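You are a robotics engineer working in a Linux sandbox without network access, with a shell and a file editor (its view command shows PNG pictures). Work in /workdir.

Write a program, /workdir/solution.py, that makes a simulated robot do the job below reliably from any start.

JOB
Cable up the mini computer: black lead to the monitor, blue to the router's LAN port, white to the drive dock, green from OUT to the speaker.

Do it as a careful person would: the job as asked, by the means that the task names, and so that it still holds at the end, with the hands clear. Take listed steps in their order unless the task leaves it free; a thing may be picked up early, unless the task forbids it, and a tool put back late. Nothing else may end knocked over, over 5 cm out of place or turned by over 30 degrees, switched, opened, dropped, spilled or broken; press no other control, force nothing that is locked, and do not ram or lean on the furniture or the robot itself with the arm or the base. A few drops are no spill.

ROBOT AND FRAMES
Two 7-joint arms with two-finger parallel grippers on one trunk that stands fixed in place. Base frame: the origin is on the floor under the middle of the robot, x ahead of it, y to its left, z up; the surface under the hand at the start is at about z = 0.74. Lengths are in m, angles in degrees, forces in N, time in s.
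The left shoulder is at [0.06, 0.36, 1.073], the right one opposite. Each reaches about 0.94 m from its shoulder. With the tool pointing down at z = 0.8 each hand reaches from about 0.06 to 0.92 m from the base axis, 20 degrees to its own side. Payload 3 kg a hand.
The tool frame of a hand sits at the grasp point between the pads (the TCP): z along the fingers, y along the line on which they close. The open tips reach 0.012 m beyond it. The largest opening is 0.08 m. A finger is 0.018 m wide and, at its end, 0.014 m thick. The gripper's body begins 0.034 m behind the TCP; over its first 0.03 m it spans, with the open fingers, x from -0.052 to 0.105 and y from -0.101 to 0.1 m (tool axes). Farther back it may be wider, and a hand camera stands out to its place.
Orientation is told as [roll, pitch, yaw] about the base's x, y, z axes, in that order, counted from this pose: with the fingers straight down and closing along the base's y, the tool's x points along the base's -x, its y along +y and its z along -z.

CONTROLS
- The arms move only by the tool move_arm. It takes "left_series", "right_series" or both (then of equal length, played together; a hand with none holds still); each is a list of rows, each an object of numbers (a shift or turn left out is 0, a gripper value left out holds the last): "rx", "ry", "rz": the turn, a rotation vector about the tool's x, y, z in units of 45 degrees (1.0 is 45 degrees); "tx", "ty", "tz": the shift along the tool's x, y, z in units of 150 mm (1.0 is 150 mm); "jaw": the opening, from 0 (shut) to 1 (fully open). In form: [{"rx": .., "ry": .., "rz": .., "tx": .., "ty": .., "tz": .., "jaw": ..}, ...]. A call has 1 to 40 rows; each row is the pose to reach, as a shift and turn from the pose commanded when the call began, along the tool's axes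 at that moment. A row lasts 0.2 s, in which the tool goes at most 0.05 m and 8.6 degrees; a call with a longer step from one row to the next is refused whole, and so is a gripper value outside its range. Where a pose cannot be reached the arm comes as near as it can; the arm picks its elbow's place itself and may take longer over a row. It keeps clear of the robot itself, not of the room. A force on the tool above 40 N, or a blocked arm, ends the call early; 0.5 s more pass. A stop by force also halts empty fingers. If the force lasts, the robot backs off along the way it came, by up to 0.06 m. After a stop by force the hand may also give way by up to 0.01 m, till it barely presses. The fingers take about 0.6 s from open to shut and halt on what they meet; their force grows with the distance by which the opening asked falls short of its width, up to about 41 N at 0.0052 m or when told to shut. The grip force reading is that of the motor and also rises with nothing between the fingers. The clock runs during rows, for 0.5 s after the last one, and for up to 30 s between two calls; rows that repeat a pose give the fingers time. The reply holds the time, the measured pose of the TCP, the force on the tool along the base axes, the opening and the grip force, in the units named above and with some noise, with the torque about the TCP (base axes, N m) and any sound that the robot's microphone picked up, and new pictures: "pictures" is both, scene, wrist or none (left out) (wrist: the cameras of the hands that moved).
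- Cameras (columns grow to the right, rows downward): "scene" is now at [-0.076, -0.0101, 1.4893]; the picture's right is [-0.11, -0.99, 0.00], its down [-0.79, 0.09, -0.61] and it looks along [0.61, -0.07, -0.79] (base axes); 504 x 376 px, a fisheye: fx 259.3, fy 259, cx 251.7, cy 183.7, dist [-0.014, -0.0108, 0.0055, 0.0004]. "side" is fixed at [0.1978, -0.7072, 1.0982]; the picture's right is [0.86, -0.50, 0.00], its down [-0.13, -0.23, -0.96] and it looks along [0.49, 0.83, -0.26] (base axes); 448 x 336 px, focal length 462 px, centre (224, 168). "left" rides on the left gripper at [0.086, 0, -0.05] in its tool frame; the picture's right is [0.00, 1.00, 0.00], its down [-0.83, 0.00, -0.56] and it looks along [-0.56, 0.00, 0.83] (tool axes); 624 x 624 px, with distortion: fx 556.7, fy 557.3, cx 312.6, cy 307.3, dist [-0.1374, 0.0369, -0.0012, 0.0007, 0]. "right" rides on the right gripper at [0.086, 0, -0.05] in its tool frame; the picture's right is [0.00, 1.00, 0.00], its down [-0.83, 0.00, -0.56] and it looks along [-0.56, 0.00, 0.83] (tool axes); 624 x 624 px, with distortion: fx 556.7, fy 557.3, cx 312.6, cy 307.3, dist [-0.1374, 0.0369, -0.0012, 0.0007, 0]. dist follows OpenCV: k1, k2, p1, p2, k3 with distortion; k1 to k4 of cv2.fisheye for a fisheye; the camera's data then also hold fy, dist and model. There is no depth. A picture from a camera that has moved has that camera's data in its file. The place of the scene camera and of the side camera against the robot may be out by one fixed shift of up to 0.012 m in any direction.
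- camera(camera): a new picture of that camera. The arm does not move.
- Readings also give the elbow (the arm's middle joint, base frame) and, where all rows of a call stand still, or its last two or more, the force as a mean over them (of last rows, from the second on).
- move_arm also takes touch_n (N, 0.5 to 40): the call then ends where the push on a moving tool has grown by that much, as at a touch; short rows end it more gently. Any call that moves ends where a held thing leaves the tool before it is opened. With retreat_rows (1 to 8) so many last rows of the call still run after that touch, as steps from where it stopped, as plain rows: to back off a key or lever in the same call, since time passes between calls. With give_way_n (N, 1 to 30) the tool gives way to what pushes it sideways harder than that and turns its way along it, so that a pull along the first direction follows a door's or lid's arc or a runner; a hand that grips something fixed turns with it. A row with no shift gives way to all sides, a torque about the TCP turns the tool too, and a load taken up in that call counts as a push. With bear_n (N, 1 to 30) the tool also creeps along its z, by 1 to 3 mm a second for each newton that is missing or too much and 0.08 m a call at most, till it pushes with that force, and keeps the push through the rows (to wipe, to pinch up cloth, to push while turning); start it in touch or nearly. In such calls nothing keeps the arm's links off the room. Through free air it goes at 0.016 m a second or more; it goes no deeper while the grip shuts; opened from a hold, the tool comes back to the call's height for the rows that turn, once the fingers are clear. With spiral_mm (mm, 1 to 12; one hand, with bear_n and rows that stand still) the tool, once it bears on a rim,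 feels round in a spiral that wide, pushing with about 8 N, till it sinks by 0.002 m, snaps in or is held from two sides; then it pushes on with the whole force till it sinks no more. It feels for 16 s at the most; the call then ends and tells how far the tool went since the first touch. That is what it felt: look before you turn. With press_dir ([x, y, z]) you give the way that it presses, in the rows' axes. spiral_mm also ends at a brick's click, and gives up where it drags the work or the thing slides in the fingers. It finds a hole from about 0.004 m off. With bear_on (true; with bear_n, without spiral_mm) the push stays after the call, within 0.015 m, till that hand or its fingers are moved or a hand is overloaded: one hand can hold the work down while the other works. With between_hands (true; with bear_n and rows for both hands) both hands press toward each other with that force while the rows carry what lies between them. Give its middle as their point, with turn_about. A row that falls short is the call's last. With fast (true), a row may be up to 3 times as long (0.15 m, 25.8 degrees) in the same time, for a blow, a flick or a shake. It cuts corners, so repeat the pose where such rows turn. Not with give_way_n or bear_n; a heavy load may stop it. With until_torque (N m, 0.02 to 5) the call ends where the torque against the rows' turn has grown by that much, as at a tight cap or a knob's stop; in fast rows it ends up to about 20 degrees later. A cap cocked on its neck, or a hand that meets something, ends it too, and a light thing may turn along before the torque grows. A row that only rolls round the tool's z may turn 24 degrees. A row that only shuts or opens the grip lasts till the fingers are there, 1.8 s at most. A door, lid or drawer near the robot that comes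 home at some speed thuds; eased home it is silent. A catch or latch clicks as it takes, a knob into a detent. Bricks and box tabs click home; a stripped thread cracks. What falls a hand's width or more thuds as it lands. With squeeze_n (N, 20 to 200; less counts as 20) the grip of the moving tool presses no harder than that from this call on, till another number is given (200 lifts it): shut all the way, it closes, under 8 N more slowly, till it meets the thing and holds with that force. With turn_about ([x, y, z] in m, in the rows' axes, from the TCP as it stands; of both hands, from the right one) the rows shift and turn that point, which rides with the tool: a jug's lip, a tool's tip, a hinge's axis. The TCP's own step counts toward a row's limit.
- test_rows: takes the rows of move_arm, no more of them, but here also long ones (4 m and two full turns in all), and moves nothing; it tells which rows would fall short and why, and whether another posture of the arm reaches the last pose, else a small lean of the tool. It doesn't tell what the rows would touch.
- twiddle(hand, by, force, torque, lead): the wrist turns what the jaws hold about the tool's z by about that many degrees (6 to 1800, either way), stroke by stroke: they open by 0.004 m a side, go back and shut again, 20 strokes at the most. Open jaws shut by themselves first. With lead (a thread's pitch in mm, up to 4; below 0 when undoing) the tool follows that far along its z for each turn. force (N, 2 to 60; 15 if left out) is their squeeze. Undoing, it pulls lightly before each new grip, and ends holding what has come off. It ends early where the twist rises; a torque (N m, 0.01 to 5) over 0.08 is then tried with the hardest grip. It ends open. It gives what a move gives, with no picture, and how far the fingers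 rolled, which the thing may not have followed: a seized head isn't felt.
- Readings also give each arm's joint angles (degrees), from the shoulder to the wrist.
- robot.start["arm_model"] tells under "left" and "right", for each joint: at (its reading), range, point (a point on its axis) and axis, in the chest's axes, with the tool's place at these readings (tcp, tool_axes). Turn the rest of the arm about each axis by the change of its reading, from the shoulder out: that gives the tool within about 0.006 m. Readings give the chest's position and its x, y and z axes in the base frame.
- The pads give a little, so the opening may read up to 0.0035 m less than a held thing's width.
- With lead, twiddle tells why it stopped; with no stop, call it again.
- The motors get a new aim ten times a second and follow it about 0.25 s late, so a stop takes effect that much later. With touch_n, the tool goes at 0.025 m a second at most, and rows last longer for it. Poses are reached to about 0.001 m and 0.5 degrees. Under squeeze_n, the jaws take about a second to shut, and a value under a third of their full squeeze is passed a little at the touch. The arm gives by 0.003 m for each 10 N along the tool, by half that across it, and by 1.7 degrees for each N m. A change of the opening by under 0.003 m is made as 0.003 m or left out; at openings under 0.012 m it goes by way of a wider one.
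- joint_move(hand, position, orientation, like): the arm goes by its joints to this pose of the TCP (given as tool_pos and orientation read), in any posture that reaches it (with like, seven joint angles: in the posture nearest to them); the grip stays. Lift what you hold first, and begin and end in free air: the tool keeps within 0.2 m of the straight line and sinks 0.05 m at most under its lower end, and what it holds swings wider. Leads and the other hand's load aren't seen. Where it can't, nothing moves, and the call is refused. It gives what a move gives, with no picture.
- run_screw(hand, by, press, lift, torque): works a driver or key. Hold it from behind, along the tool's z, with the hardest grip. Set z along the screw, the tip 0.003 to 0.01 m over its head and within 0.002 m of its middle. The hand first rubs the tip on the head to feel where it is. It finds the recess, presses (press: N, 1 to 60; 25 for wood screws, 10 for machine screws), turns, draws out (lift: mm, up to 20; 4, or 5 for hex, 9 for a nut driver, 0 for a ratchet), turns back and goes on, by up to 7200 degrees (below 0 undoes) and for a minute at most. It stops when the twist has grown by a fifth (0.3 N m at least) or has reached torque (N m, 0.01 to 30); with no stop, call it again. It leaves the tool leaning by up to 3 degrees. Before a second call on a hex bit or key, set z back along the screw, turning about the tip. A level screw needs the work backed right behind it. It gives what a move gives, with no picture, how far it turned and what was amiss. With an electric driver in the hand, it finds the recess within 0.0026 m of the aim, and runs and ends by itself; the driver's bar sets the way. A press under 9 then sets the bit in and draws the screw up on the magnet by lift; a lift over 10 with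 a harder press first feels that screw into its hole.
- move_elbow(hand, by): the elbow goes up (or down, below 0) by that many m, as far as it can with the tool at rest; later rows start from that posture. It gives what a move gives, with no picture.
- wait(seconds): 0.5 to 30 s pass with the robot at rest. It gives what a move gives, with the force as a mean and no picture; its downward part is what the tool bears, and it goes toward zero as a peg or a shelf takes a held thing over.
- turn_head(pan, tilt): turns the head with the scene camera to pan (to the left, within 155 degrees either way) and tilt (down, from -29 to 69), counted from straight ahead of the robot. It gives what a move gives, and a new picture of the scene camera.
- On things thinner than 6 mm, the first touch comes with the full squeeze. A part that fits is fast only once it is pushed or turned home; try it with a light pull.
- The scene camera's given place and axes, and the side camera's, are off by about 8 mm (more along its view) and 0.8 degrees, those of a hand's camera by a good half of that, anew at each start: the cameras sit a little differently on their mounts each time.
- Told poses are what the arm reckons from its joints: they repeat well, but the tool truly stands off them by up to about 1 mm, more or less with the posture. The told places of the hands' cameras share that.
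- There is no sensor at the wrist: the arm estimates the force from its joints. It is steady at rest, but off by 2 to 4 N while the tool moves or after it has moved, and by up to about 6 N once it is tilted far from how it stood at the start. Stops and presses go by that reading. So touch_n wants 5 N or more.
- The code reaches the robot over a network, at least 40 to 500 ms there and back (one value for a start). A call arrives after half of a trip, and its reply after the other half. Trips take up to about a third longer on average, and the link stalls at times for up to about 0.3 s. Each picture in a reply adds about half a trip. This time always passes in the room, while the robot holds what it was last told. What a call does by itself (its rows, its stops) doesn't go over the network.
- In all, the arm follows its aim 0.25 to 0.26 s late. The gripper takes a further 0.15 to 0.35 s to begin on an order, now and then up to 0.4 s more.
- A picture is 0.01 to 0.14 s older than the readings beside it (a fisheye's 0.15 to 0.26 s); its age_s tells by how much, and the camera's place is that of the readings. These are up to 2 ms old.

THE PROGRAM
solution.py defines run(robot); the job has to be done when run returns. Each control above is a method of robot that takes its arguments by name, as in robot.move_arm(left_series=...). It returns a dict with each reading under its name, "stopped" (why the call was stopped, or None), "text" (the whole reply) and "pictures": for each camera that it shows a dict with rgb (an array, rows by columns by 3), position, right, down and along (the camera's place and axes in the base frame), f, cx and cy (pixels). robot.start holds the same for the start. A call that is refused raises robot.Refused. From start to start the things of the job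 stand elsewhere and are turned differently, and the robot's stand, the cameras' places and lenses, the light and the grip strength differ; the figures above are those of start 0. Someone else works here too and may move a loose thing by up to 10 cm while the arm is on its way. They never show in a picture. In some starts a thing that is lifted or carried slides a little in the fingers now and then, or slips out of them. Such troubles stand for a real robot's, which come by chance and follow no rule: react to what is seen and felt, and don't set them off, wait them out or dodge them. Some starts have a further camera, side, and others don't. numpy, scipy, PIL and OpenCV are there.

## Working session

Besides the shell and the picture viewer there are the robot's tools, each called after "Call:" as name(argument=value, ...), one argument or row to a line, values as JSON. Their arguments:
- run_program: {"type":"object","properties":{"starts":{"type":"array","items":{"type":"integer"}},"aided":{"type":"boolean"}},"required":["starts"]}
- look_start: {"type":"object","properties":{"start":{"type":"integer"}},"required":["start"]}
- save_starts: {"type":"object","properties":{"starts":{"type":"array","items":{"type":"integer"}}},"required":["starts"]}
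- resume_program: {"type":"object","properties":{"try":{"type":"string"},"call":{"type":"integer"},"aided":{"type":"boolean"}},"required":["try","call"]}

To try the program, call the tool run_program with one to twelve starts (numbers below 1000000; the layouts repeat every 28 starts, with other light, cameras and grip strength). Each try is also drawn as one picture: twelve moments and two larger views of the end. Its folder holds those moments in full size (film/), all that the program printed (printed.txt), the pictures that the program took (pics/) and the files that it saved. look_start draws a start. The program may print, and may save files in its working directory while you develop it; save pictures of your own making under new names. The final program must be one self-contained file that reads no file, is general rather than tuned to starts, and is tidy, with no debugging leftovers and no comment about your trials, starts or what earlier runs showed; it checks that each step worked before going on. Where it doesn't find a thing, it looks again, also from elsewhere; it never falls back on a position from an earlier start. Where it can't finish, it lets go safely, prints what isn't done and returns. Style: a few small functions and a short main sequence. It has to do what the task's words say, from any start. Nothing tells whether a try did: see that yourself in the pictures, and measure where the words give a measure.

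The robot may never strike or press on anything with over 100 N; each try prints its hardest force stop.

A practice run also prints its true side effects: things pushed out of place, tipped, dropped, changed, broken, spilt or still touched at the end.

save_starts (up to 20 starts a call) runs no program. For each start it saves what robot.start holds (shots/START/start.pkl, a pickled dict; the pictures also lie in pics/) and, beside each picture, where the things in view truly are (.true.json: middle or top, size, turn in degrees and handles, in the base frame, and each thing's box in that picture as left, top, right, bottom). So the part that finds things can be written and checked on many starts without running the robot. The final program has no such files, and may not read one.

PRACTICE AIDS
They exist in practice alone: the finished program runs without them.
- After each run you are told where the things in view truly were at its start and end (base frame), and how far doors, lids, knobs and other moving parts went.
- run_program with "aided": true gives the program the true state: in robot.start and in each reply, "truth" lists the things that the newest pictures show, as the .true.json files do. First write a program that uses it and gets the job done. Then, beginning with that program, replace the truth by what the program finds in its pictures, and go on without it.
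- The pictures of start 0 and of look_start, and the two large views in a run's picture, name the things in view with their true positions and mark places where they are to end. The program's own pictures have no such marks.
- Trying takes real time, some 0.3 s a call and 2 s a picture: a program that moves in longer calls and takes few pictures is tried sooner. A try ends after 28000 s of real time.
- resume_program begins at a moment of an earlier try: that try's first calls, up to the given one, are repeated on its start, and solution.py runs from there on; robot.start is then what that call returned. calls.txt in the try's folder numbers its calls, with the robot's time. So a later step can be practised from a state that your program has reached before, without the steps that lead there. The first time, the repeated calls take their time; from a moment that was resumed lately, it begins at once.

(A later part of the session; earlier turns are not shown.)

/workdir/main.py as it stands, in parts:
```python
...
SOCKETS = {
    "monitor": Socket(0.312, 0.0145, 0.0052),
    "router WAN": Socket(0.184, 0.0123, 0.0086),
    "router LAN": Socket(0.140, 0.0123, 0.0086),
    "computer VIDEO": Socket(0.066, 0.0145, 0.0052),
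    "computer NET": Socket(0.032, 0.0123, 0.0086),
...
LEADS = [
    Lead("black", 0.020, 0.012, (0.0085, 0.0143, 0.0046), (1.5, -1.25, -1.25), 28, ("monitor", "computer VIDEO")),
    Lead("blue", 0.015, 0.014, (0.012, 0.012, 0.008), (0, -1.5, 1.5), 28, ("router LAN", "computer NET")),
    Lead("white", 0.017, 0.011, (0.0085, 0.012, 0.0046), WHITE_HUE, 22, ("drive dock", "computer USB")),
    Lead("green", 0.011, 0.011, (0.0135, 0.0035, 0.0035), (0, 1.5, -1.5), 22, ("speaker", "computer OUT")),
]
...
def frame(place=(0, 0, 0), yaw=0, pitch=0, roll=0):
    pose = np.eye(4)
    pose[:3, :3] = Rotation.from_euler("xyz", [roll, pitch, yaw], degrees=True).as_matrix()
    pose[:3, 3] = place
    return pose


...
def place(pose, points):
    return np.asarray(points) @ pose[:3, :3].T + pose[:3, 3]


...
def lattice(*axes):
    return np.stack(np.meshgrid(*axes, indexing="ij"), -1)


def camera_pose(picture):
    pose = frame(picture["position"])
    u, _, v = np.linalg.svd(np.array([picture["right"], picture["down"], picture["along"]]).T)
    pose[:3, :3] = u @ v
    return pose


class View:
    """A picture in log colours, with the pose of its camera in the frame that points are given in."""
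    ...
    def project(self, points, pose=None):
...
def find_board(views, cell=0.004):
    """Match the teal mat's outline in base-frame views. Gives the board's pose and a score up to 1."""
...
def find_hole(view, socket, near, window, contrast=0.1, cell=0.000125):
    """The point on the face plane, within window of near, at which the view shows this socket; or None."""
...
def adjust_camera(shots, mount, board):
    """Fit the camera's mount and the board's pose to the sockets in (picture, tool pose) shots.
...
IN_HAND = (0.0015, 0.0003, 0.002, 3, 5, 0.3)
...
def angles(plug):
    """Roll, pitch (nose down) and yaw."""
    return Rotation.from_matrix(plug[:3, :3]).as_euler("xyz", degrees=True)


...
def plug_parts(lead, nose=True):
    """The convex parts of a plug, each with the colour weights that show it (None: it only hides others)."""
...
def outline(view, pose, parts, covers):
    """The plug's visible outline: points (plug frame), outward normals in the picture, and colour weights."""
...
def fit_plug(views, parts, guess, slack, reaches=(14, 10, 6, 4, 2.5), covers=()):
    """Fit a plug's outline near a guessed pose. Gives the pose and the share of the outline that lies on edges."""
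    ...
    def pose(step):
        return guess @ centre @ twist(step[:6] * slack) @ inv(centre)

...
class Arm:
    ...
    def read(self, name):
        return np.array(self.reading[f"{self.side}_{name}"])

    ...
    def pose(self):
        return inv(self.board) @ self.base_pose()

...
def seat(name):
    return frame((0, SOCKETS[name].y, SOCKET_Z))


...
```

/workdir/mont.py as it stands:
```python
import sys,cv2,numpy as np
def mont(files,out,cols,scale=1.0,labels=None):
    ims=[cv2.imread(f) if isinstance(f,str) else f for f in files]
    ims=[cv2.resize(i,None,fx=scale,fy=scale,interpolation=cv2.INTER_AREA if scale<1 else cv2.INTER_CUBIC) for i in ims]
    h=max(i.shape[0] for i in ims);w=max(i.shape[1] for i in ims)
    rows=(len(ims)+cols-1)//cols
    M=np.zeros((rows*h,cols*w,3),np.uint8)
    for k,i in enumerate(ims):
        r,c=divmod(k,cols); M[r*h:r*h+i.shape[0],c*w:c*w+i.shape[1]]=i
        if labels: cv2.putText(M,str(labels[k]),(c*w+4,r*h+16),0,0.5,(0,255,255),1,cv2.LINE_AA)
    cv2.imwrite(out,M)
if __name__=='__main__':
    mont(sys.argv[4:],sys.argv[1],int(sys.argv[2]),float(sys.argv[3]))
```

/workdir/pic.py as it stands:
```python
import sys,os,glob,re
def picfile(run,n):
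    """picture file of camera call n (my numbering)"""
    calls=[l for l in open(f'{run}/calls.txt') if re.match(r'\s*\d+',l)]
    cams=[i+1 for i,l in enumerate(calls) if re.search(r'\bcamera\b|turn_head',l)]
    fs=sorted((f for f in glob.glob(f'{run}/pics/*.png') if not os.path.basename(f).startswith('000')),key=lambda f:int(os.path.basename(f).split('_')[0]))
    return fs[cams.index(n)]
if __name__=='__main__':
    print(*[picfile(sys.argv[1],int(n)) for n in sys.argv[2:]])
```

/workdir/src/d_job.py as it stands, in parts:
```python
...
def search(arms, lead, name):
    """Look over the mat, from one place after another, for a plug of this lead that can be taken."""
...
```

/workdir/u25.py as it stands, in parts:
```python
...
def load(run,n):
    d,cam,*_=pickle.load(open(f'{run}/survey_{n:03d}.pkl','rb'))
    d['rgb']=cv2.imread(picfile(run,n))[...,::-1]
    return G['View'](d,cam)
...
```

```bash
cd /workdir; ls runs/025_start5024 runs/025_start5024/pics | head -12; python3 - <<'E'
import numpy as np
# true end places copied from the reply: speaker(x,y), then the eight plugs
D={5012:((.786,-.304),[(.737,.059),(.745,.305),(.741,.133),(.738,.025),(.729,-.172),(.736,-.010),(.737,-.043),(.728,-.302)],(.673,.22),(.658,-.23)),
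5014:((.82,-.216),[(.769,.147),(.774,.392),(.771,.22),(.769,.113),(.763,-.084),(.767,.078),(.769,.044),(.762,-.214)],(.703,.307),(.691,-.143)),
5017:((.844,-.236),[(.778,.124),(.775,.37),(.779,.198),(.781,.09),(.781,-.107),(.779,.055),(.782,.022),(.785,-.237)],(.706,.282),(.712,-.168)),
5022:((.796,-.27),[(.733,.091),(.73,.336),(.733,.165),(.735,.056),(.734,-.141),(.733,.022),(.735,-.012),(.737,-.27)],(.662,.249),(.665,-.201)),
5024:((.794,-.306),[(.773,.059),(.799,.303),(.783,.132),(.772,.025),(.747,-.171),(.766,-.009),(.765,-.043),(.736,-.3)],(.721,.225),(.671,-.222)),
5028:((.838,-.246),[(.783,.116),(.786,.361),(.785,.19),(.784,.082),(.779,-.115),(.782,.048),(.784,.014),(.78,-.245)],(.716,.276),(.709,-.174)),
5029:((.846,-.249),[(.783,.112),(.78,.357),(.784,.186),(.784,.078),(.784,-.119),(.783,.043),(.786,.01),(.787,-.249)],(.712,.27),(.715,-.18)),
5032:((.789,-.313),[(.749,.052),(.762,.296),(.754,.125),(.748,.017),(.734,-.181),(.744,-.018),(.745,-.051),(.73,-.31)],(.688,.213),(.662,-.236)),
5035:((.834,-.251),[(.771,.11),(.768,.355),(.772,.184),(.773,.076),(.772,-.121),(.772,.042),(.775,.008),(.777,-.251)],(.7,.268),(.704,-.182)),
5036:((.807,-.24),[(.777,.126),(.796,.37),(.784,.2),(.776,.092),(.757,-.105),(.771,.058),(.77,.024),(.75,-.235)],(.72,.289),(.683,-.159)),
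5037:((.872,-.221),[(.778,.133),(.754,.377),(.772,.207),(.782,.1),(.799,-.098),(.784,.064),(.789,.031),(.813,-.227)],(.693,.284),(.735,-.164)),
5039:((.793,-.217),[(.749,.147),(.76,.392),(.754,.221),(.75,.113),(.738,-.085),(.746,.079),(.747,.045),(.735,-.214)],(.686,.308),(.666,-.141))}
Y=np.array([66,312,140,32,-165,-2,-36,-295]); np.set_printoptions(precision=1,suppress=True,linewidth=200)
print('depth (mm, against the speaker middle) / sideways miss; order VIDEO monitor LAN NET dock USB OUT speaker')
for s,(sp,P,b,g) in D.items():
    u=np.subtract(b,g); u/=np.linalg.norm(u); n=np.array([u[1],-u[0]]); d=(np.array(P)-sp)*1000
    print(s,d@n,d@u-295-Y)
E
```

```text
runs/025_start5024:
calls.txt
film
film.png
pics
printed.txt
solution.py

runs/025_start5024/pics:
000_left.json
000_left.png
000_right.json
depth (mm, against the speaker middle) / sideways miss; order VIDEO monitor LAN NET dock USB OUT speaker
5012 [-61.1 -61.3 -59.5 -58.9 -61.4 -59.8 -57.7 -58. ] [ 0.2  0.3  0.3  0.2  0.  -0.8  0.2  0.1]
5014 [-60.7 -62.2 -60.6 -59.8 -60.5 -60.8 -57.9 -58. ] [ 0.5 -0.4 -0.5  0.5  0.4 -0.5 -0.5  0.5]
5017 [-61.2 -60.9 -59.2 -58.6 -61.3 -61.1 -58.6 -59. ] [-0.2 -0.1 -0.2 -0.2 -0.2 -1.2 -0.2 -0.2]
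5022 [-60.6 -62.  -60.1 -58.8 -61.1 -61.1 -59.3 -59. ] [ 0.4 -0.6  0.4 -0.6 -0.6 -0.6 -0.6  0.4]
5024 [-61.4 -62.7 -59.6 -58.7 -61.7 -60.8 -58.1 -58.3] [-0.6 -1.2 -0.9 -0.5 -1.1 -1.  -0.9 -0.5]
5028 [-60.6 -61.4 -59.8 -59.1 -61.  -60.6 -58.  -58. ] [ 0.1 -0.9  0.1  0.1  0.1  0.1  0.1  0.1]
5029 [-60.6 -62.  -59.1 -59.8 -61.1 -61.1 -58.3 -59. ] [ 0.4 -0.6  0.4  0.4  0.4 -0.6  0.4  0.4]
5032 [-61.  -62.2 -60.3 -60.  -62.5 -62.  -59.1 -59.1] [ 1.1 -0.6  0.2  0.1 -1.4 -1.1  0.  -0.4]
5035 [-59.8 -60.6 -58.1 -58.1 -60.8 -59.4 -56.7 -57. ] [ 0.5 -0.4  0.5  0.5  0.5  0.5  0.5  0.5]
5036 [-60.  -61.2 -59.1 -58.2 -60.9 -60.4 -58.6 -57.2] [1.3 0.  1.6 1.3 0.4 1.  1.1 0.3]
5037 [-60.5 -61.7 -59.6 -59.6 -61.2 -61.  -59.1 -59.3] [ 0.2 -0.6  0.5  1.  -0.7 -1.  -0.4 -0.5]
5039 [-60.2 -60.1 -58.5 -57.6 -60.8 -60.1 -57.6 -58.1] [ 0.7 -0.1  0.8  0.8 -0.6  0.6  0.7  0.4]
```

View /workdir/runs/025_start5024/film.png

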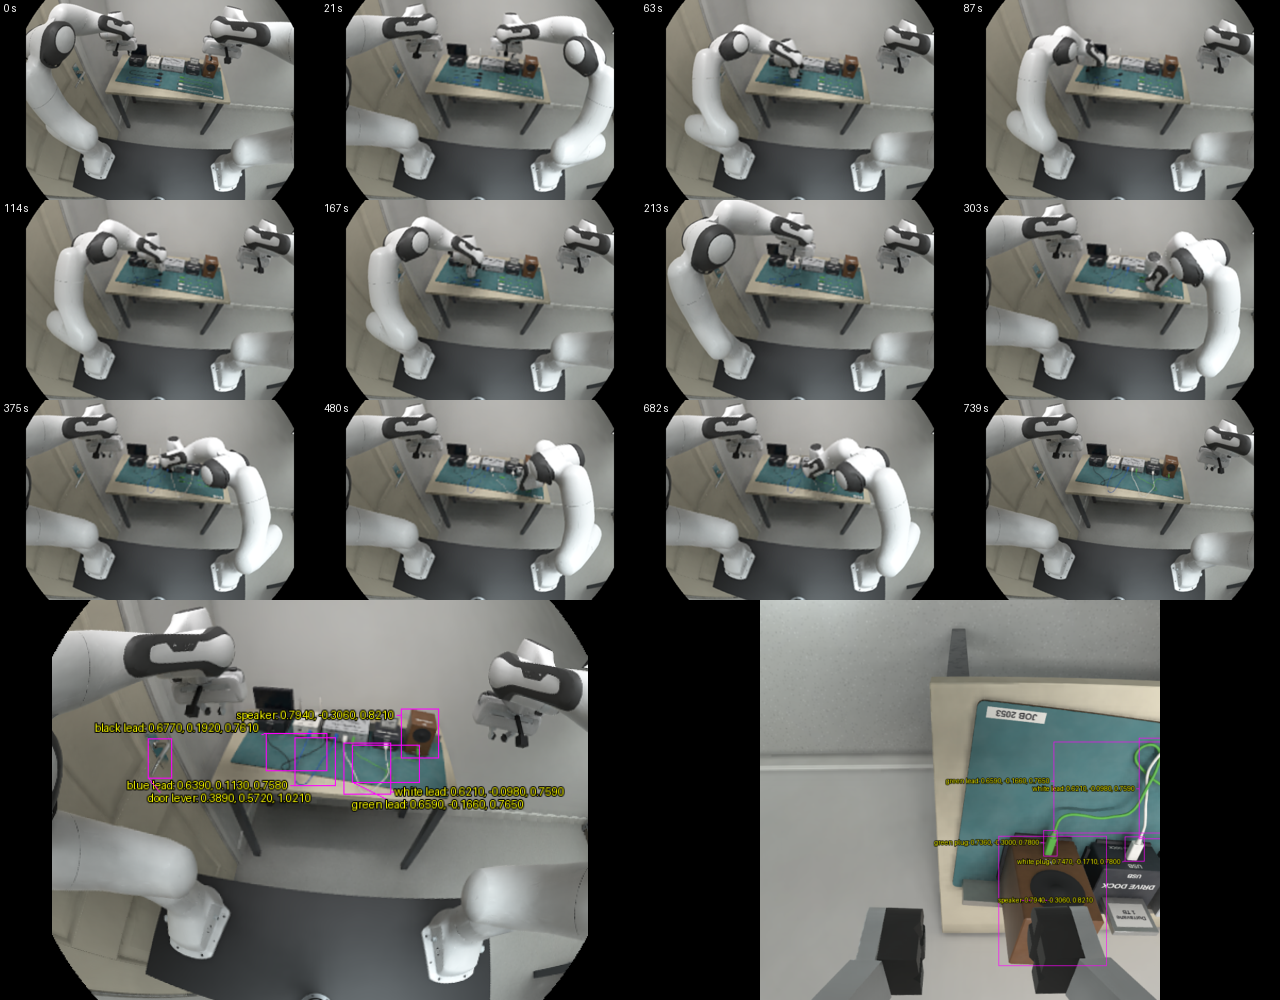

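```bash
cd /workdir && cat > u27.py <<'E'
import sys,re,os
from pic import picfile
run=sys.argv[1]
for l in open(run+'/calls.txt'):
    m=re.match(r'\s*(\d+)\s+(\S+) s (\S+)',l)
    if m and int(sys.argv[2])<=int(m[1])<=int(sys.argv[3]):
        print(m[1],m[2],os.path.basename(picfile(run,int(m[1]))) if m[3]=='camera' else m[3][:5],end=' | ')
print()
E
python3 u27.py runs/025_start5024 205 320; python3 u27.py runs/025_start5032 150 336; cat runs/025_start5024/pics/$(ls runs/025_start5024/pics | grep json | tail -1)
```

```text
205 356.1 242_right.png | 206 357.7 move_ | 207 357.9 244_right.png | 208 359.5 move_ | 209 361.5 move_ | 210 361.7 247_right.png | 211 364.2 move_ | 212 365.3 move_ | 213 366.4 move_ | 214 369.9 move_ | 215 371.2 move_ | 216 372.3 move_ | 217 374.1 move_ | 218 375.4 move_ | 219 376.9 move_ | 220 379.4 move_ | 221 379.6 259_right.png | 222 382.1 move_ | 223 382.3 261_right.png | 224 385.9 move_ | 225 386.1 263_right.png | 226 389.8 move_ | 227 390.0 265_right.png | 228 393.6 move_ | 229 394.7 move_ | 230 397.6 move_ | 231 399.4 move_ | 232 400.9 move_ | 233 405.4 move_ | 234 408.1 move_ | 235 409.6 move_ | 236 409.9 275_right.png | 237 411.5 move_ | 238 411.6 277_right.png | 239 413.3 move_ | 240 415.2 move_ | 241 415.4 280_right.png | 242 418.0 move_ | 243 419.1 move_ | 244 420.3 move_ | 245 423.0 move_ | 246 440.2 move_ | 247 441.5 move_ | 248 442.6 move_ | 249 444.9 move_ | 250 446.5 move_ | 251 448.0 move_ | 252 448.2 293_right.png | 253 450.0 move_ | 254 450.2 295_right.png | 255 451.8 move_ | 256 453.8 move_ | 257 454.0 298_right.png | 258 456.7 move_ | 259 457.8 move_ | 260 459.0 move_ | 261 462.0 move_ | 262 479.6 move_ | 263 480.9 move_ | 264 482.2 move_ | 265 484.6 move_ | 266 486.3 move_ | 267 487.8 move_ | 268 488.0 310_right.png | 269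 489.7 move_ | 270 489.9 312_right.png | 271 491.6 move_ | 272 493.5 move_ | 273 493.7 315_right.png | 274 496.5 move_ | 275 497.6 move_ | 276 498.7 move_ | 277 503.6 move_ | 278 520.5 move_ | 279 521.9 move_ | 280 523.1 move_ | 281 525.4 move_ | 282 529.4 move_ | 283 530.8 move_ | 284 532.3 move_ | 285 533.6 move_ | 286 535.0 move_ | 287 536.9 move_ | 288 540.4 joint | 289 543.5 move_ | 290 543.8 333_right.png | 291 546.5 move_ | 292 546.7 335_right.png | 293 550.2 move_ | 294 550.4 338_right.png | 295 552.9 move_ | 296 553.1 340_right.png | 297 557.0 move_ | 298 557.2 342_right.png | 299 560.8 move_ | 300 561.1 344_right.png | 301 569.8 move_ | 302 570.9 move_ | 303 573.8 move_ | 304 575.6 move_ | 305 577.1 move_ | 306 581.2 move_ | 307 582.5 move_ | 308 584.0 move_ | 309 584.3 354_right.png | 310 586.0 move_ | 311 586.2 356_right.png | 312 587.9 move_ | 313 588.1 358_right.png | 314 589.7 move_ | 315 591.7 move_ | 316 592.0 361_right.png | 317 594.4 move_ | 318 595.5 move_ | 319 596.7 move_ | 320 600.8 move_ | 
150 238.9 move_ | 151 246.2 move_ | 152 247.4 move_ | 153 249.6 move_ | 154 251.0 move_ | 155 252.3 move_ | 156 252.4 186_left.png | 157 253.9 move_ | 158 254.0 188_left.png | 159 255.4 move_ | 160 257.3 move_ | 161 257.4 191_left.png | 162 259.6 move_ | 163 260.6 move_ | 164 261.6 move_ | 165 265.8 move_ | 166 266.9 move_ | 167 268.0 move_ | 168 269.7 move_ | 169 270.9 move_ | 170 272.1 move_ | 171 274.5 move_ | 172 274.6 203_left.png | 173 276.5 move_ | 174 278.9 joint | 175 283.7 move_ | 176 283.8 208_right.png | 177 287.9 move_ | 178 288.0 210_right.png | 179 291.6 move_ | 180 291.7 212_right.png | 181 295.5 move_ | 182 296.5 move_ | 183 299.3 move_ | 184 300.7 move_ | 185 302.1 move_ | 186 306.2 move_ | 187 307.8 move_ | 188 309.2 move_ | 189 309.3 222_right.png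 | 190 310.8 move_ | 191 310.9 224_right.png | 192 312.3 move_ | 193 314.1 move_ | 194 314.2 227_right.png | 195 316.6 move_ | 196 317.6 move_ | 197 318.6 move_ | 198 321.9 move_ | 199 323.1 move_ | 200 324.1 move_ | 201 325.7 move_ | 202 326.9 move_ | 203 328.1 move_ | 204 330.7 move_ | 205 330.8 239_right.png | 206 333.5 move_ | 207 333.6 242_right.png | 208 337.2 move_ | 209 337.2 244_right.png | 210 340.7 move_ | 211 340.8 246_right.png | 212 344.3 move_ | 213 345.3 move_ | 214 348.1 move_ | 215 349.7 move_ | 216 351.1 move_ | 217 354.7 move_ | 218 356.3 move_ | 219 357.7 move_ | 220 357.9 256_right.png | 221 359.4 move_ | 222 359.4 258_right.png | 223 360.9 move_ | 224 362.7 move_ | 225 362.8 261_right.png | 226 365.1 move_ | 227 366.1 move_ | 228 367.1 move_ | 229 370.5 move_ | 230 371.7 move_ | 231 372.6 move_ | 232 374.5 move_ | 233 375.7 move_ | 234 376.9 move_ | 235 379.3 move_ | 236 379.4 273_right.png | 237 381.6 move_ | 238 381.7 275_right.png | 239 385.1 move_ | 240 385.2 277_right.png | 241 388.7 move_ | 242 388.8 279_right.png | 243 392.2 move_ | 244 393.2 move_ | 245 396.0 move_ | 246 397.6 move_ | 247 399.1 move_ | 248 403.5 move_ | 249 406.3 move_ | 250 407.7 move_ | 251 407.8 289_right.png | 252 409.3 move_ | 253 409.4 291_right.png | 254 410.8 move_ | 255 412.6 move_ | 256 412.7 294_right.png | 257 415.1 move_ | 258 416.1 move_ | 259 417.1 move_ | 260 421.7 move_ | 261 422.9 move_ | 262 423.9 move_ | 263 425.3 move_ | 264 426.5 move_ | 265 427.7 move_ | 266 430.7 move_ | 267 430.8 306_right.png | 268 433.6 move_ | 269 433.7 308_right.png | 270 438.0 move_ | 271 438.1 311_right.png | 272 441.9 move_ | 273 442.0 313_right.png | 274 445.5 move_ | 275 446.5 move_ | 276 449.3 move_ | 277 450.9 move_ | 278 454.4 move_ | 279 456.0 move_ | 280 457.6 move_ |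 281 458.8 move_ | 282 460.0 move_ | 283 464.0 move_ | 284 465.6 joint | 285 465.7 326_right.png | 286 471.8 move_ | 287 471.9 328_right.png | 288 475.4 move_ | 289 475.5 330_right.png | 290 478.6 move_ | 291 479.6 move_ | 292 482.4 move_ | 293 483.9 move_ | 294 485.2 move_ | 295 489.4 move_ | 296 491.0 move_ | 297 492.4 move_ | 298 492.5 340_right.png | 299 494.0 move_ | 300 494.0 342_right.png | 301 495.5 move_ | 302 497.3 move_ | 303 497.4 345_right.png | 304 499.9 move_ | 305 500.9 move_ | 306 501.9 move_ | 307 505.9 move_ | 308 507.2 move_ | 309 508.2 move_ | 310 509.8 move_ | 311 511.0 move_ | 312 512.2 move_ | 313 514.8 move_ | 314 514.9 356_right.png | 315 516.8 move_ | 316 519.7 joint | 317 522.7 move_ | 318 522.8 361_left.png | 319 526.1 move_ | 320 526.2 363_left.png | 321 528.5 move_ | 322 528.6 365_left.png | 323 531.1 move_ | 324 531.2 367_left.png | 325 533.1 move_ | 326 535.4 joint | 327 538.9 move_ | 328 539.0 371_right.png | 329 542.5 move_ | 330 542.6 373_right.png | 331 546.3 move_ | 332 546.4 376_right.png | 333 549.9 move_ | 334 550.0 378_right.png | 335 552.2 move_ | 336 554.5 joint | 
{"position": [0.6384, -0.0326, 0.9993], "right": [0.1136, 0.9935, 0.001], "down": [0.9069, -0.1041, 0.4085], "along": [0.406, -0.0455, -0.9128], "f": 556.7, "cx": 312.6, "cy": 307.3, "fy": 557.3, "dist": [-0.1374, 0.0369, -0.0012, 0.0007, 0], "model": "radial", "age_s": 0.024}
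```

```bash
cd /workdir && P=runs/025_start5024/pics && python3 mont.py v/a.png 3 0.8 $P/{275,277,280,293,295,298}_right.png
```

```text
(no output)
```

View /workdir/v/a.png

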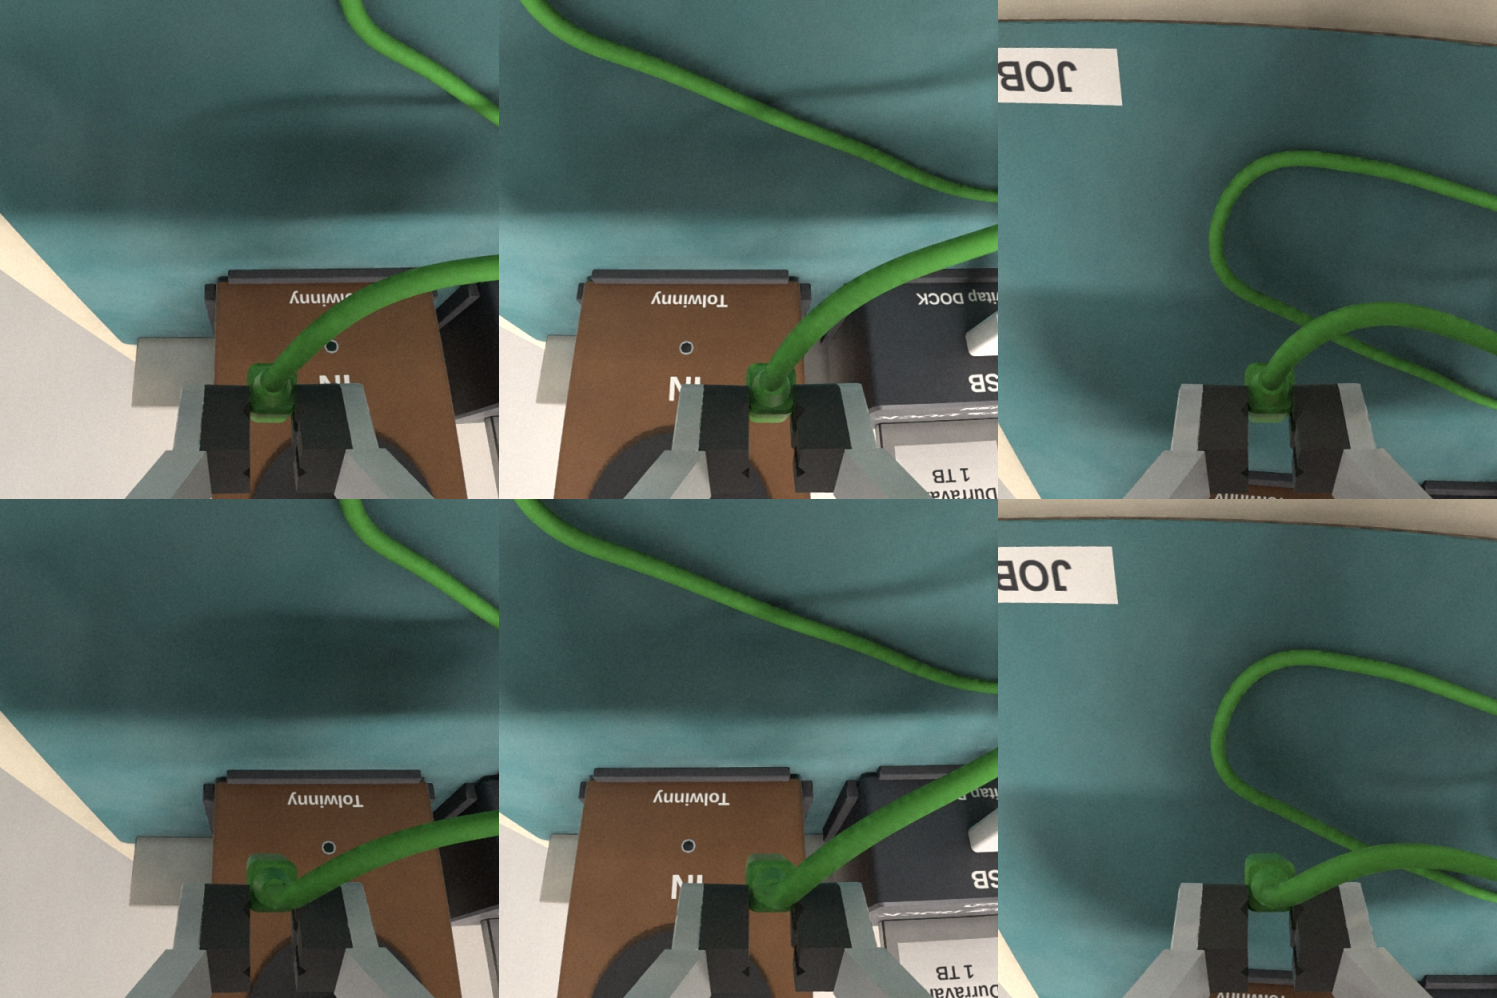

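```bash
cd /workdir && cat > u28.py <<'E'
import json,glob,pickle,sys,numpy as np,cv2
exec(open('main.py').read())
np.set_printoptions(precision=1,suppress=True,linewidth=200)
P='runs/025_start5024/pics/'
m0=pickle.load(open(sorted(glob.glob('runs/024_start3126/survey_*.pkl'))[0],'rb'))[2]
def pic(f):
    d=json.load(open(f[:-4]+'.json')); d['rgb']=cv2.imread(f)[...,::-1]; return d
def pz(P): return '(%.1f %.1f %.1f | %.1f %.1f %.1f)'%(*(P[:3,3]*1000),*angles(P))
F=sorted(glob.glob(P+'*_right.png'))[1:]
tool=lambda p:camera_pose(p)@inv(m0)
p=pic(F[0]); board,_=find_board([View(p,camera_pose(p))])
mount,board,k=adjust_camera([(pic(f),tool(pic(f))) for f in F[1:7]],m0,board); print(pz(inv(m0)@mount),pz(board),k)
def view(n): p=pic(P+'%d_right.png'%n); return View(p,inv(board)@tool(p)@mount)
nom=seat('speaker')[:3,3]
for n in (275,277,293,295,310,312,354,356,358):
    h=find_hole(view(n),SOCKETS['speaker'],nom,0.006,0.4); print(n,None if h is None else (h-nom)*1000)
lead=LEADS[3]; D=np.diag([-1.,1,-1,1]); ims=[]
for n in (280,298,315,361):
    v=view(n); T=v.pose@inv(mount); guess=inv(T)@frame((-0.105,-0.295,0.033),pitch=30)
    guess[1,3]=0
    half=0.005; pads=[lattice([-0.009,0.009],[s*half,s*0.03],[-0.006,0.012]).reshape(-1,3) for s in (-1,1)]
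    V=[View(v.picture,mount)]; parts=plug_parts(lead,nose=False)
    print(n,'guess',pz(D@guess))
    for pitch in (0,-8,-4,4,8,15):
        g=frame((0,0,0.01),pitch=pitch)@frame((0,0,-0.01))@guess
        h,s=fit_plug(V,parts,g,IN_HAND,covers=pads); print('   ',pitch,pz(D@h),'%.2f'%s,'tip',place(D@h,(0.0135,0,0))*1000)
        if pitch==0: H=h
    c=V[0].project(place(H,[-0.03,0,0])).astype(int); S=4; half=60
    im=cv2.warpAffine(np.ascontiguousarray(v.picture['rgb'][...,::-1]),np.array([[S,0,-S*(c[0]-half)],[0,S,-S*(c[1]-half)]],float),(2*half*S,)*2,flags=cv2.INTER_CUBIC)
    im=np.clip(im*1.7,0,255).astype(np.uint8)
    for q in V[0].project(place(H,outline(V[0],H,parts,pads)[0])): cv2.circle(im,tuple(np.round((q-c+half)*S).astype(int)),2,(0,0,255),-1)
    ims.append(im)
cv2.imwrite('v/a.png',np.hstack(ims))
E
python3 u28.py
```

```text
(-5.0 1.2 0.3 | -0.2 0.2 0.1) (775.3 -7.8 746.0 | 0.0 0.0 -6.3) 37
275 [ 0.   0.  -0.2]
277 [ 0.  -0.   0.3]
293 [ 0.  -0.2  0.3]
295 [ 0.   0.  -0.1]
310 [0.  0.3 0. ]
312 [ 0.   0.1 -0.5]
354 None
356 [0.  0.3 0.2]
358 [ 0.   0.1 -0. ]
280 guess (22.5 0.0 -26.1 | 4.6 30.3 0.2)
    0 (21.8 0.5 -26.3 | 2.9 29.9 0.2) 0.97 tip [ 33.5   0.5 -33.1]
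    -8 (25.1 0.1 -21.8 | 6.5 18.3 -0.3) 0.26 tip [ 37.9   0.  -26. ]
    -4 (22.1 0.6 -26.5 | 2.9 29.9 0.4) 0.95 tip [ 33.8   0.7 -33.3]
    4 (20.3 0.6 -28.4 | 2.7 34.9 0.3) 0.91 tip [ 31.4   0.6 -36.1]
    8 (19.9 0.6 -30.0 | 1.4 37.7 0.1) 0.76 tip [ 30.6   0.6 -38.2]
    15 (16.9 0.6 -32.0 | 6.2 44.9 0.3) 0.38 tip [ 26.5   0.6 -41.5]
298 guess (21.5 0.0 -25.6 | 3.4 30.5 -0.1)
    0 (18.8 0.1 -27.8 | 7.9 33.2 0.3) 0.75 tip [ 30.1   0.1 -35.2]
    -8 (22.8 -0.2 -23.6 | 10.6 21.0 -0.3) 0.46 tip [ 35.4  -0.2 -28.5]
    -4 (22.3 -0.1 -24.5 | 6.7 22.9 -0.4) 0.39 tip [ 34.8  -0.2 -29.8]
    4 (19.2 -0.1 -28.1 | 8.3 33.0 -0.2) 0.86 tip [ 30.5  -0.2 -35.5]
    8 (16.2 -0.2 -28.2 | 6.5 38.3 -0.0) 0.57 tip [ 26.8  -0.2 -36.6]
    15 (16.3 0.4 -32.2 | 1.4 45.0 -0.2) 0.94 tip [ 25.8   0.3 -41.7]
315 guess (21.4 0.0 -28.8 | 6.2 32.4 0.4)
    0 (18.1 0.4 -27.8 | 2.7 27.8 -0.1) 0.55 tip [ 30.    0.4 -34.1]
    -8 (19.6 0.3 -21.4 | 0.7 11.5 -0.4) 0.52 tip [ 32.8   0.2 -24.1]
    -4 (19.2 0.4 -23.4 | 0.1 17.4 -0.2) 0.55 tip [ 32.1   0.4 -27.5]
    4 (17.7 0.3 -29.2 | 5.1 37.4 0.4) 0.21 tip [ 28.4   0.4 -37.4]
    8 (16.5 0.3 -30.2 | 5.2 40.6 0.3) 0.24 tip [ 26.7   0.4 -39. ]
    15 (9.9 0.4 -34.6 | 2.4 54.0 0.4) 0.44 tip [ 17.8   0.4 -45.5]
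361 guess (21.9 0.0 -19.5 | 2.1 30.1 0.4)
    0 (22.9 0.3 -18.7 | 2.3 27.4 0.3) 0.88 tip [ 34.9   0.3 -25. ]
    -8 (22.6 0.3 -18.5 | 2.1 27.6 0.6) 0.87 tip [ 34.6   0.4 -24.8]
    -4 (22.7 0.2 -18.6 | 2.3 27.6 0.5) 0.87 tip [ 34.6   0.3 -24.8]
    4 (23.9 0.8 -22.2 | 1.8 31.4 0.1) 0.77 tip [ 35.4   0.8 -29.2]
    8 (19.6 0.4 -23.0 | -1.6 40.9 0.5) 0.60 tip [ 29.8   0.5 -31.9]
    15 (18.0 0.3 -25.5 | 0.8 42.7 0.4) 0.30 tip [ 27.9   0.4 -34.7]
```

View /workdir/v/a.png

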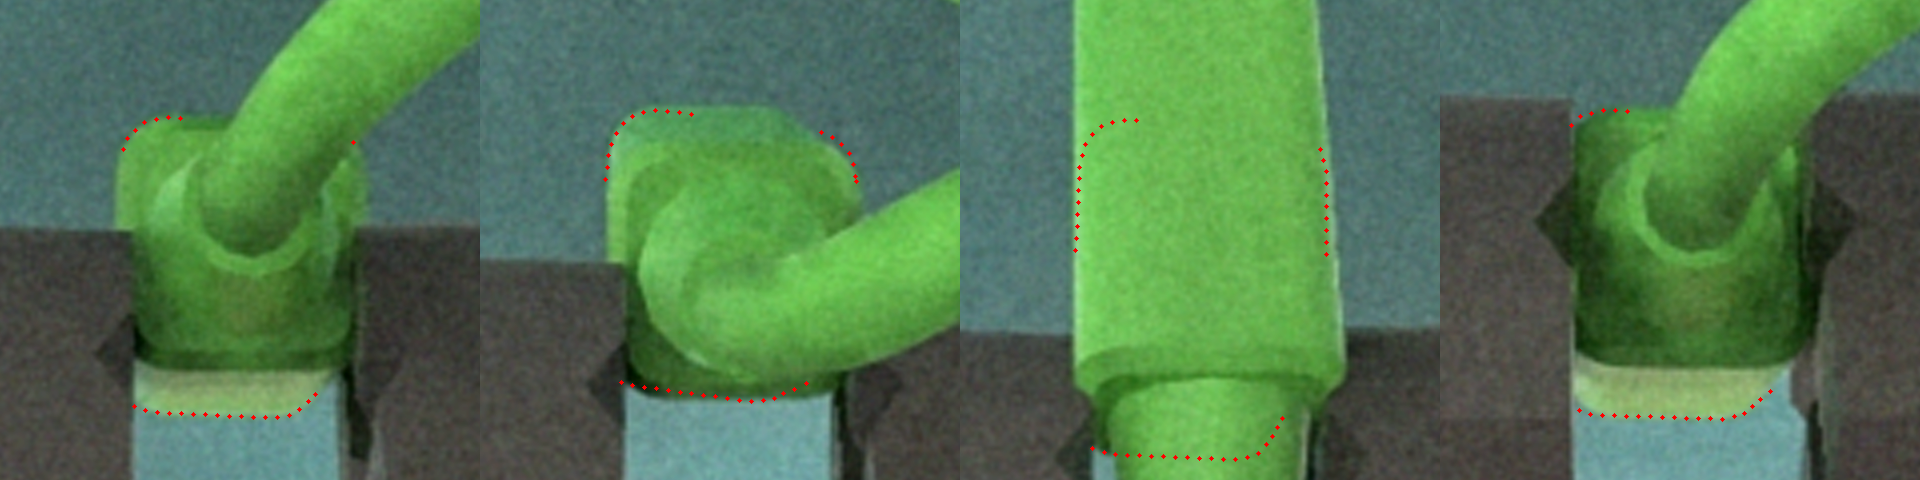

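```bash
cd /workdir && python3 - <<'E'
import re,glob,numpy as np
S=[]
for f in sorted(glob.glob('runs/0[12]*/log.txt')):
    if int(f[5:8])<18: continue
    L=open(f).read().split('\n')
    for i,l in enumerate(L):
        m=re.search(r'fit hand #(\d+) change \((.*?)\) score (\S+) \(first (\S+)',l)
        if m:
            nxt=[x for x in L[i+1:i+18] if 'push_home' in x or '!!' in x or 'first touch' in x]
            S.append((float(m[3]),f[5:-8],m[1],m[2],[('spiral' if 'first touch' in x else x[:48]) for x in nxt[:3]]))
print(len(S),np.histogram([s[0] for s in S],np.arange(0.4,1.01,0.05))[0])
for s in sorted(S)[:12]: print(*s)
print()
for f in sorted(glob.glob('runs/0[12]*/log.txt')):
    if int(f[5:8])<16: continue
    for l in open(f):
        m=re.search(r'#(\d+).*gap (\S+).*since the first touch: (\[.*?\])(.*snap)?',l)
        if m: print(f[5:-8],m[1],m[2],m[3],'snap' if m[4] else '-',end='; ')
E
```

```text
331 [ 0  0  0  0  2  3 10 38 55 65 47 47]
0.63 024_start3106 400 1.5 -0.4 -3.2 | -2.7 7.9 -1.0 ['!! FAULT slide green #402 [ 2.1  0.2 10.8]', 'spiral', "  = push_home (False, 'NO-SNAP', '(-15.9 0.4 -4."]
0.64 022_start1020 81 -2.4 1.4 -7.2 | 1.1 6.6 -0.4 ["  = push_home (True, 'SNAP', '(-0.4 0.0 -0.0 | 0"]
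0.65 021_start1018 172 -0.3 0.2 0.5 | 0.1 1.7 0.0 ["  = push_home (True, 'SNAP', '(0.3 -0.1 -0.1 | -"]
0.67 024_start3111 114 0.0 0.5 1.0 | -1.4 -0.3 -0.0 ["  = push_home (True, 'SNAP', '(-1.2 0.5 -0.1 | -"]
0.69 018_start1015 125 -0.8 -0.1 0.9 | -0.1 -0.5 0.1 ["  = push_home (True, 'SNAP', '(-0.5 -0.2 0.2 | 0"]
0.71 021_start1018 106 -0.8 0.2 0.6 | -0.9 -2.3 0.1 ["  = push_home (True, 'SNAP', '(0.2 -0.5 -0.1 | 0"]
0.71 024_start3131 159 -1.0 -0.6 -0.3 | 0.5 -1.3 -0.5 ["  = push_home (True, 'SNAP', '(0.3 -0.2 -0.1 | -"]
0.72 018_start1000 178 0.2 0.1 0.6 | -0.9 -0.2 -0.1 ["  = push_home (True, 'SNAP', '(1.1 -0.3 -0.3 | -"]
0.72 022_start3016 86 -0.4 -1.2 0.6 | 0.0 -2.3 0.2 ["  = push_home (True, 'SNAP', '(0.9 -0.2 0.2 | 0."]
0.73 018_start1001 144 -0.8 -0.1 -0.5 | 0.1 -1.2 0.1 ['spiral', "  = push_home (True, 'SNAP', '(2.0 0.4 -0.8 | 1."]
0.73 022_start1018 80 -0.7 0.3 0.1 | 0.5 -1.0 0.0 ['!! FAULT drop black #81 plug (-92.5 311.9 34.7 |', '!! insert #85 the black plug is not between the ']
0.74 018_start1013 112 0.6 -0.8 -0.5 | 2.8 -1.2 0.2 ['spiral', "  = push_home (True, 'NO-SNAP', '(-4.8 1.0 0.6 |"]

016_start18 129 14.0 [0.0019, -0.0016, 0.0014] -; 016_start2 147 14.0 [0.0114, -0.001, 0.0017] snap; 017_start209 255 9.9 [0.0063, -0.0017, 0.0026] snap; 017_start306 300 10.1 [0.0054, 0.0005, 0.0023] snap; 017_start414 223 16.0 [0.0064, -0.0002, 0.0026] snap; 018_start1001 149 19.1 [0.0079, 0.0005, 0.0007] snap; 018_start1012 370 10.2 [0.0062, 0.0003, 0.0018] snap; 018_start1013 117 19.0 [0.0029, 0.0016, 0.0023] -; 020_start2038 147 13.9 [0.0049, 0.0008, 0.0015] snap; 021_start1022 357 16.1 [0.0059, -0.0003, 0.0006] snap; 021_start1022 458 16.1 [0.0004, -0.0001, 0.0011] -; 021_start1022 470 16.1 [0.0004, -0.0002, 0.0011] -; 022_start3009 147 19.2 [0.0002, -0.0002, 0.0001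] -; 022_start3027 314 10.3 [0.0026, 0.0022, 0.0024] -; 024_start3027 330 10.0 [0.0056, -0.0011, 0.0016] snap; 024_start3106 405 10.3 [0.001, -0.0003, -0.0035] -; 024_start3121 323 10.2 [0.0067, -0.0011, 0.0019] snap; 024_start3126 355 10.1 [0.0055, 0.0004, 0.0013] snap; 024_start3131 195 14.1 [0.0003, 0.0009, 0.0002] -; 024_start3131 287 14.1 [0.0056, -0.0001, 0.0016] snap; 
```

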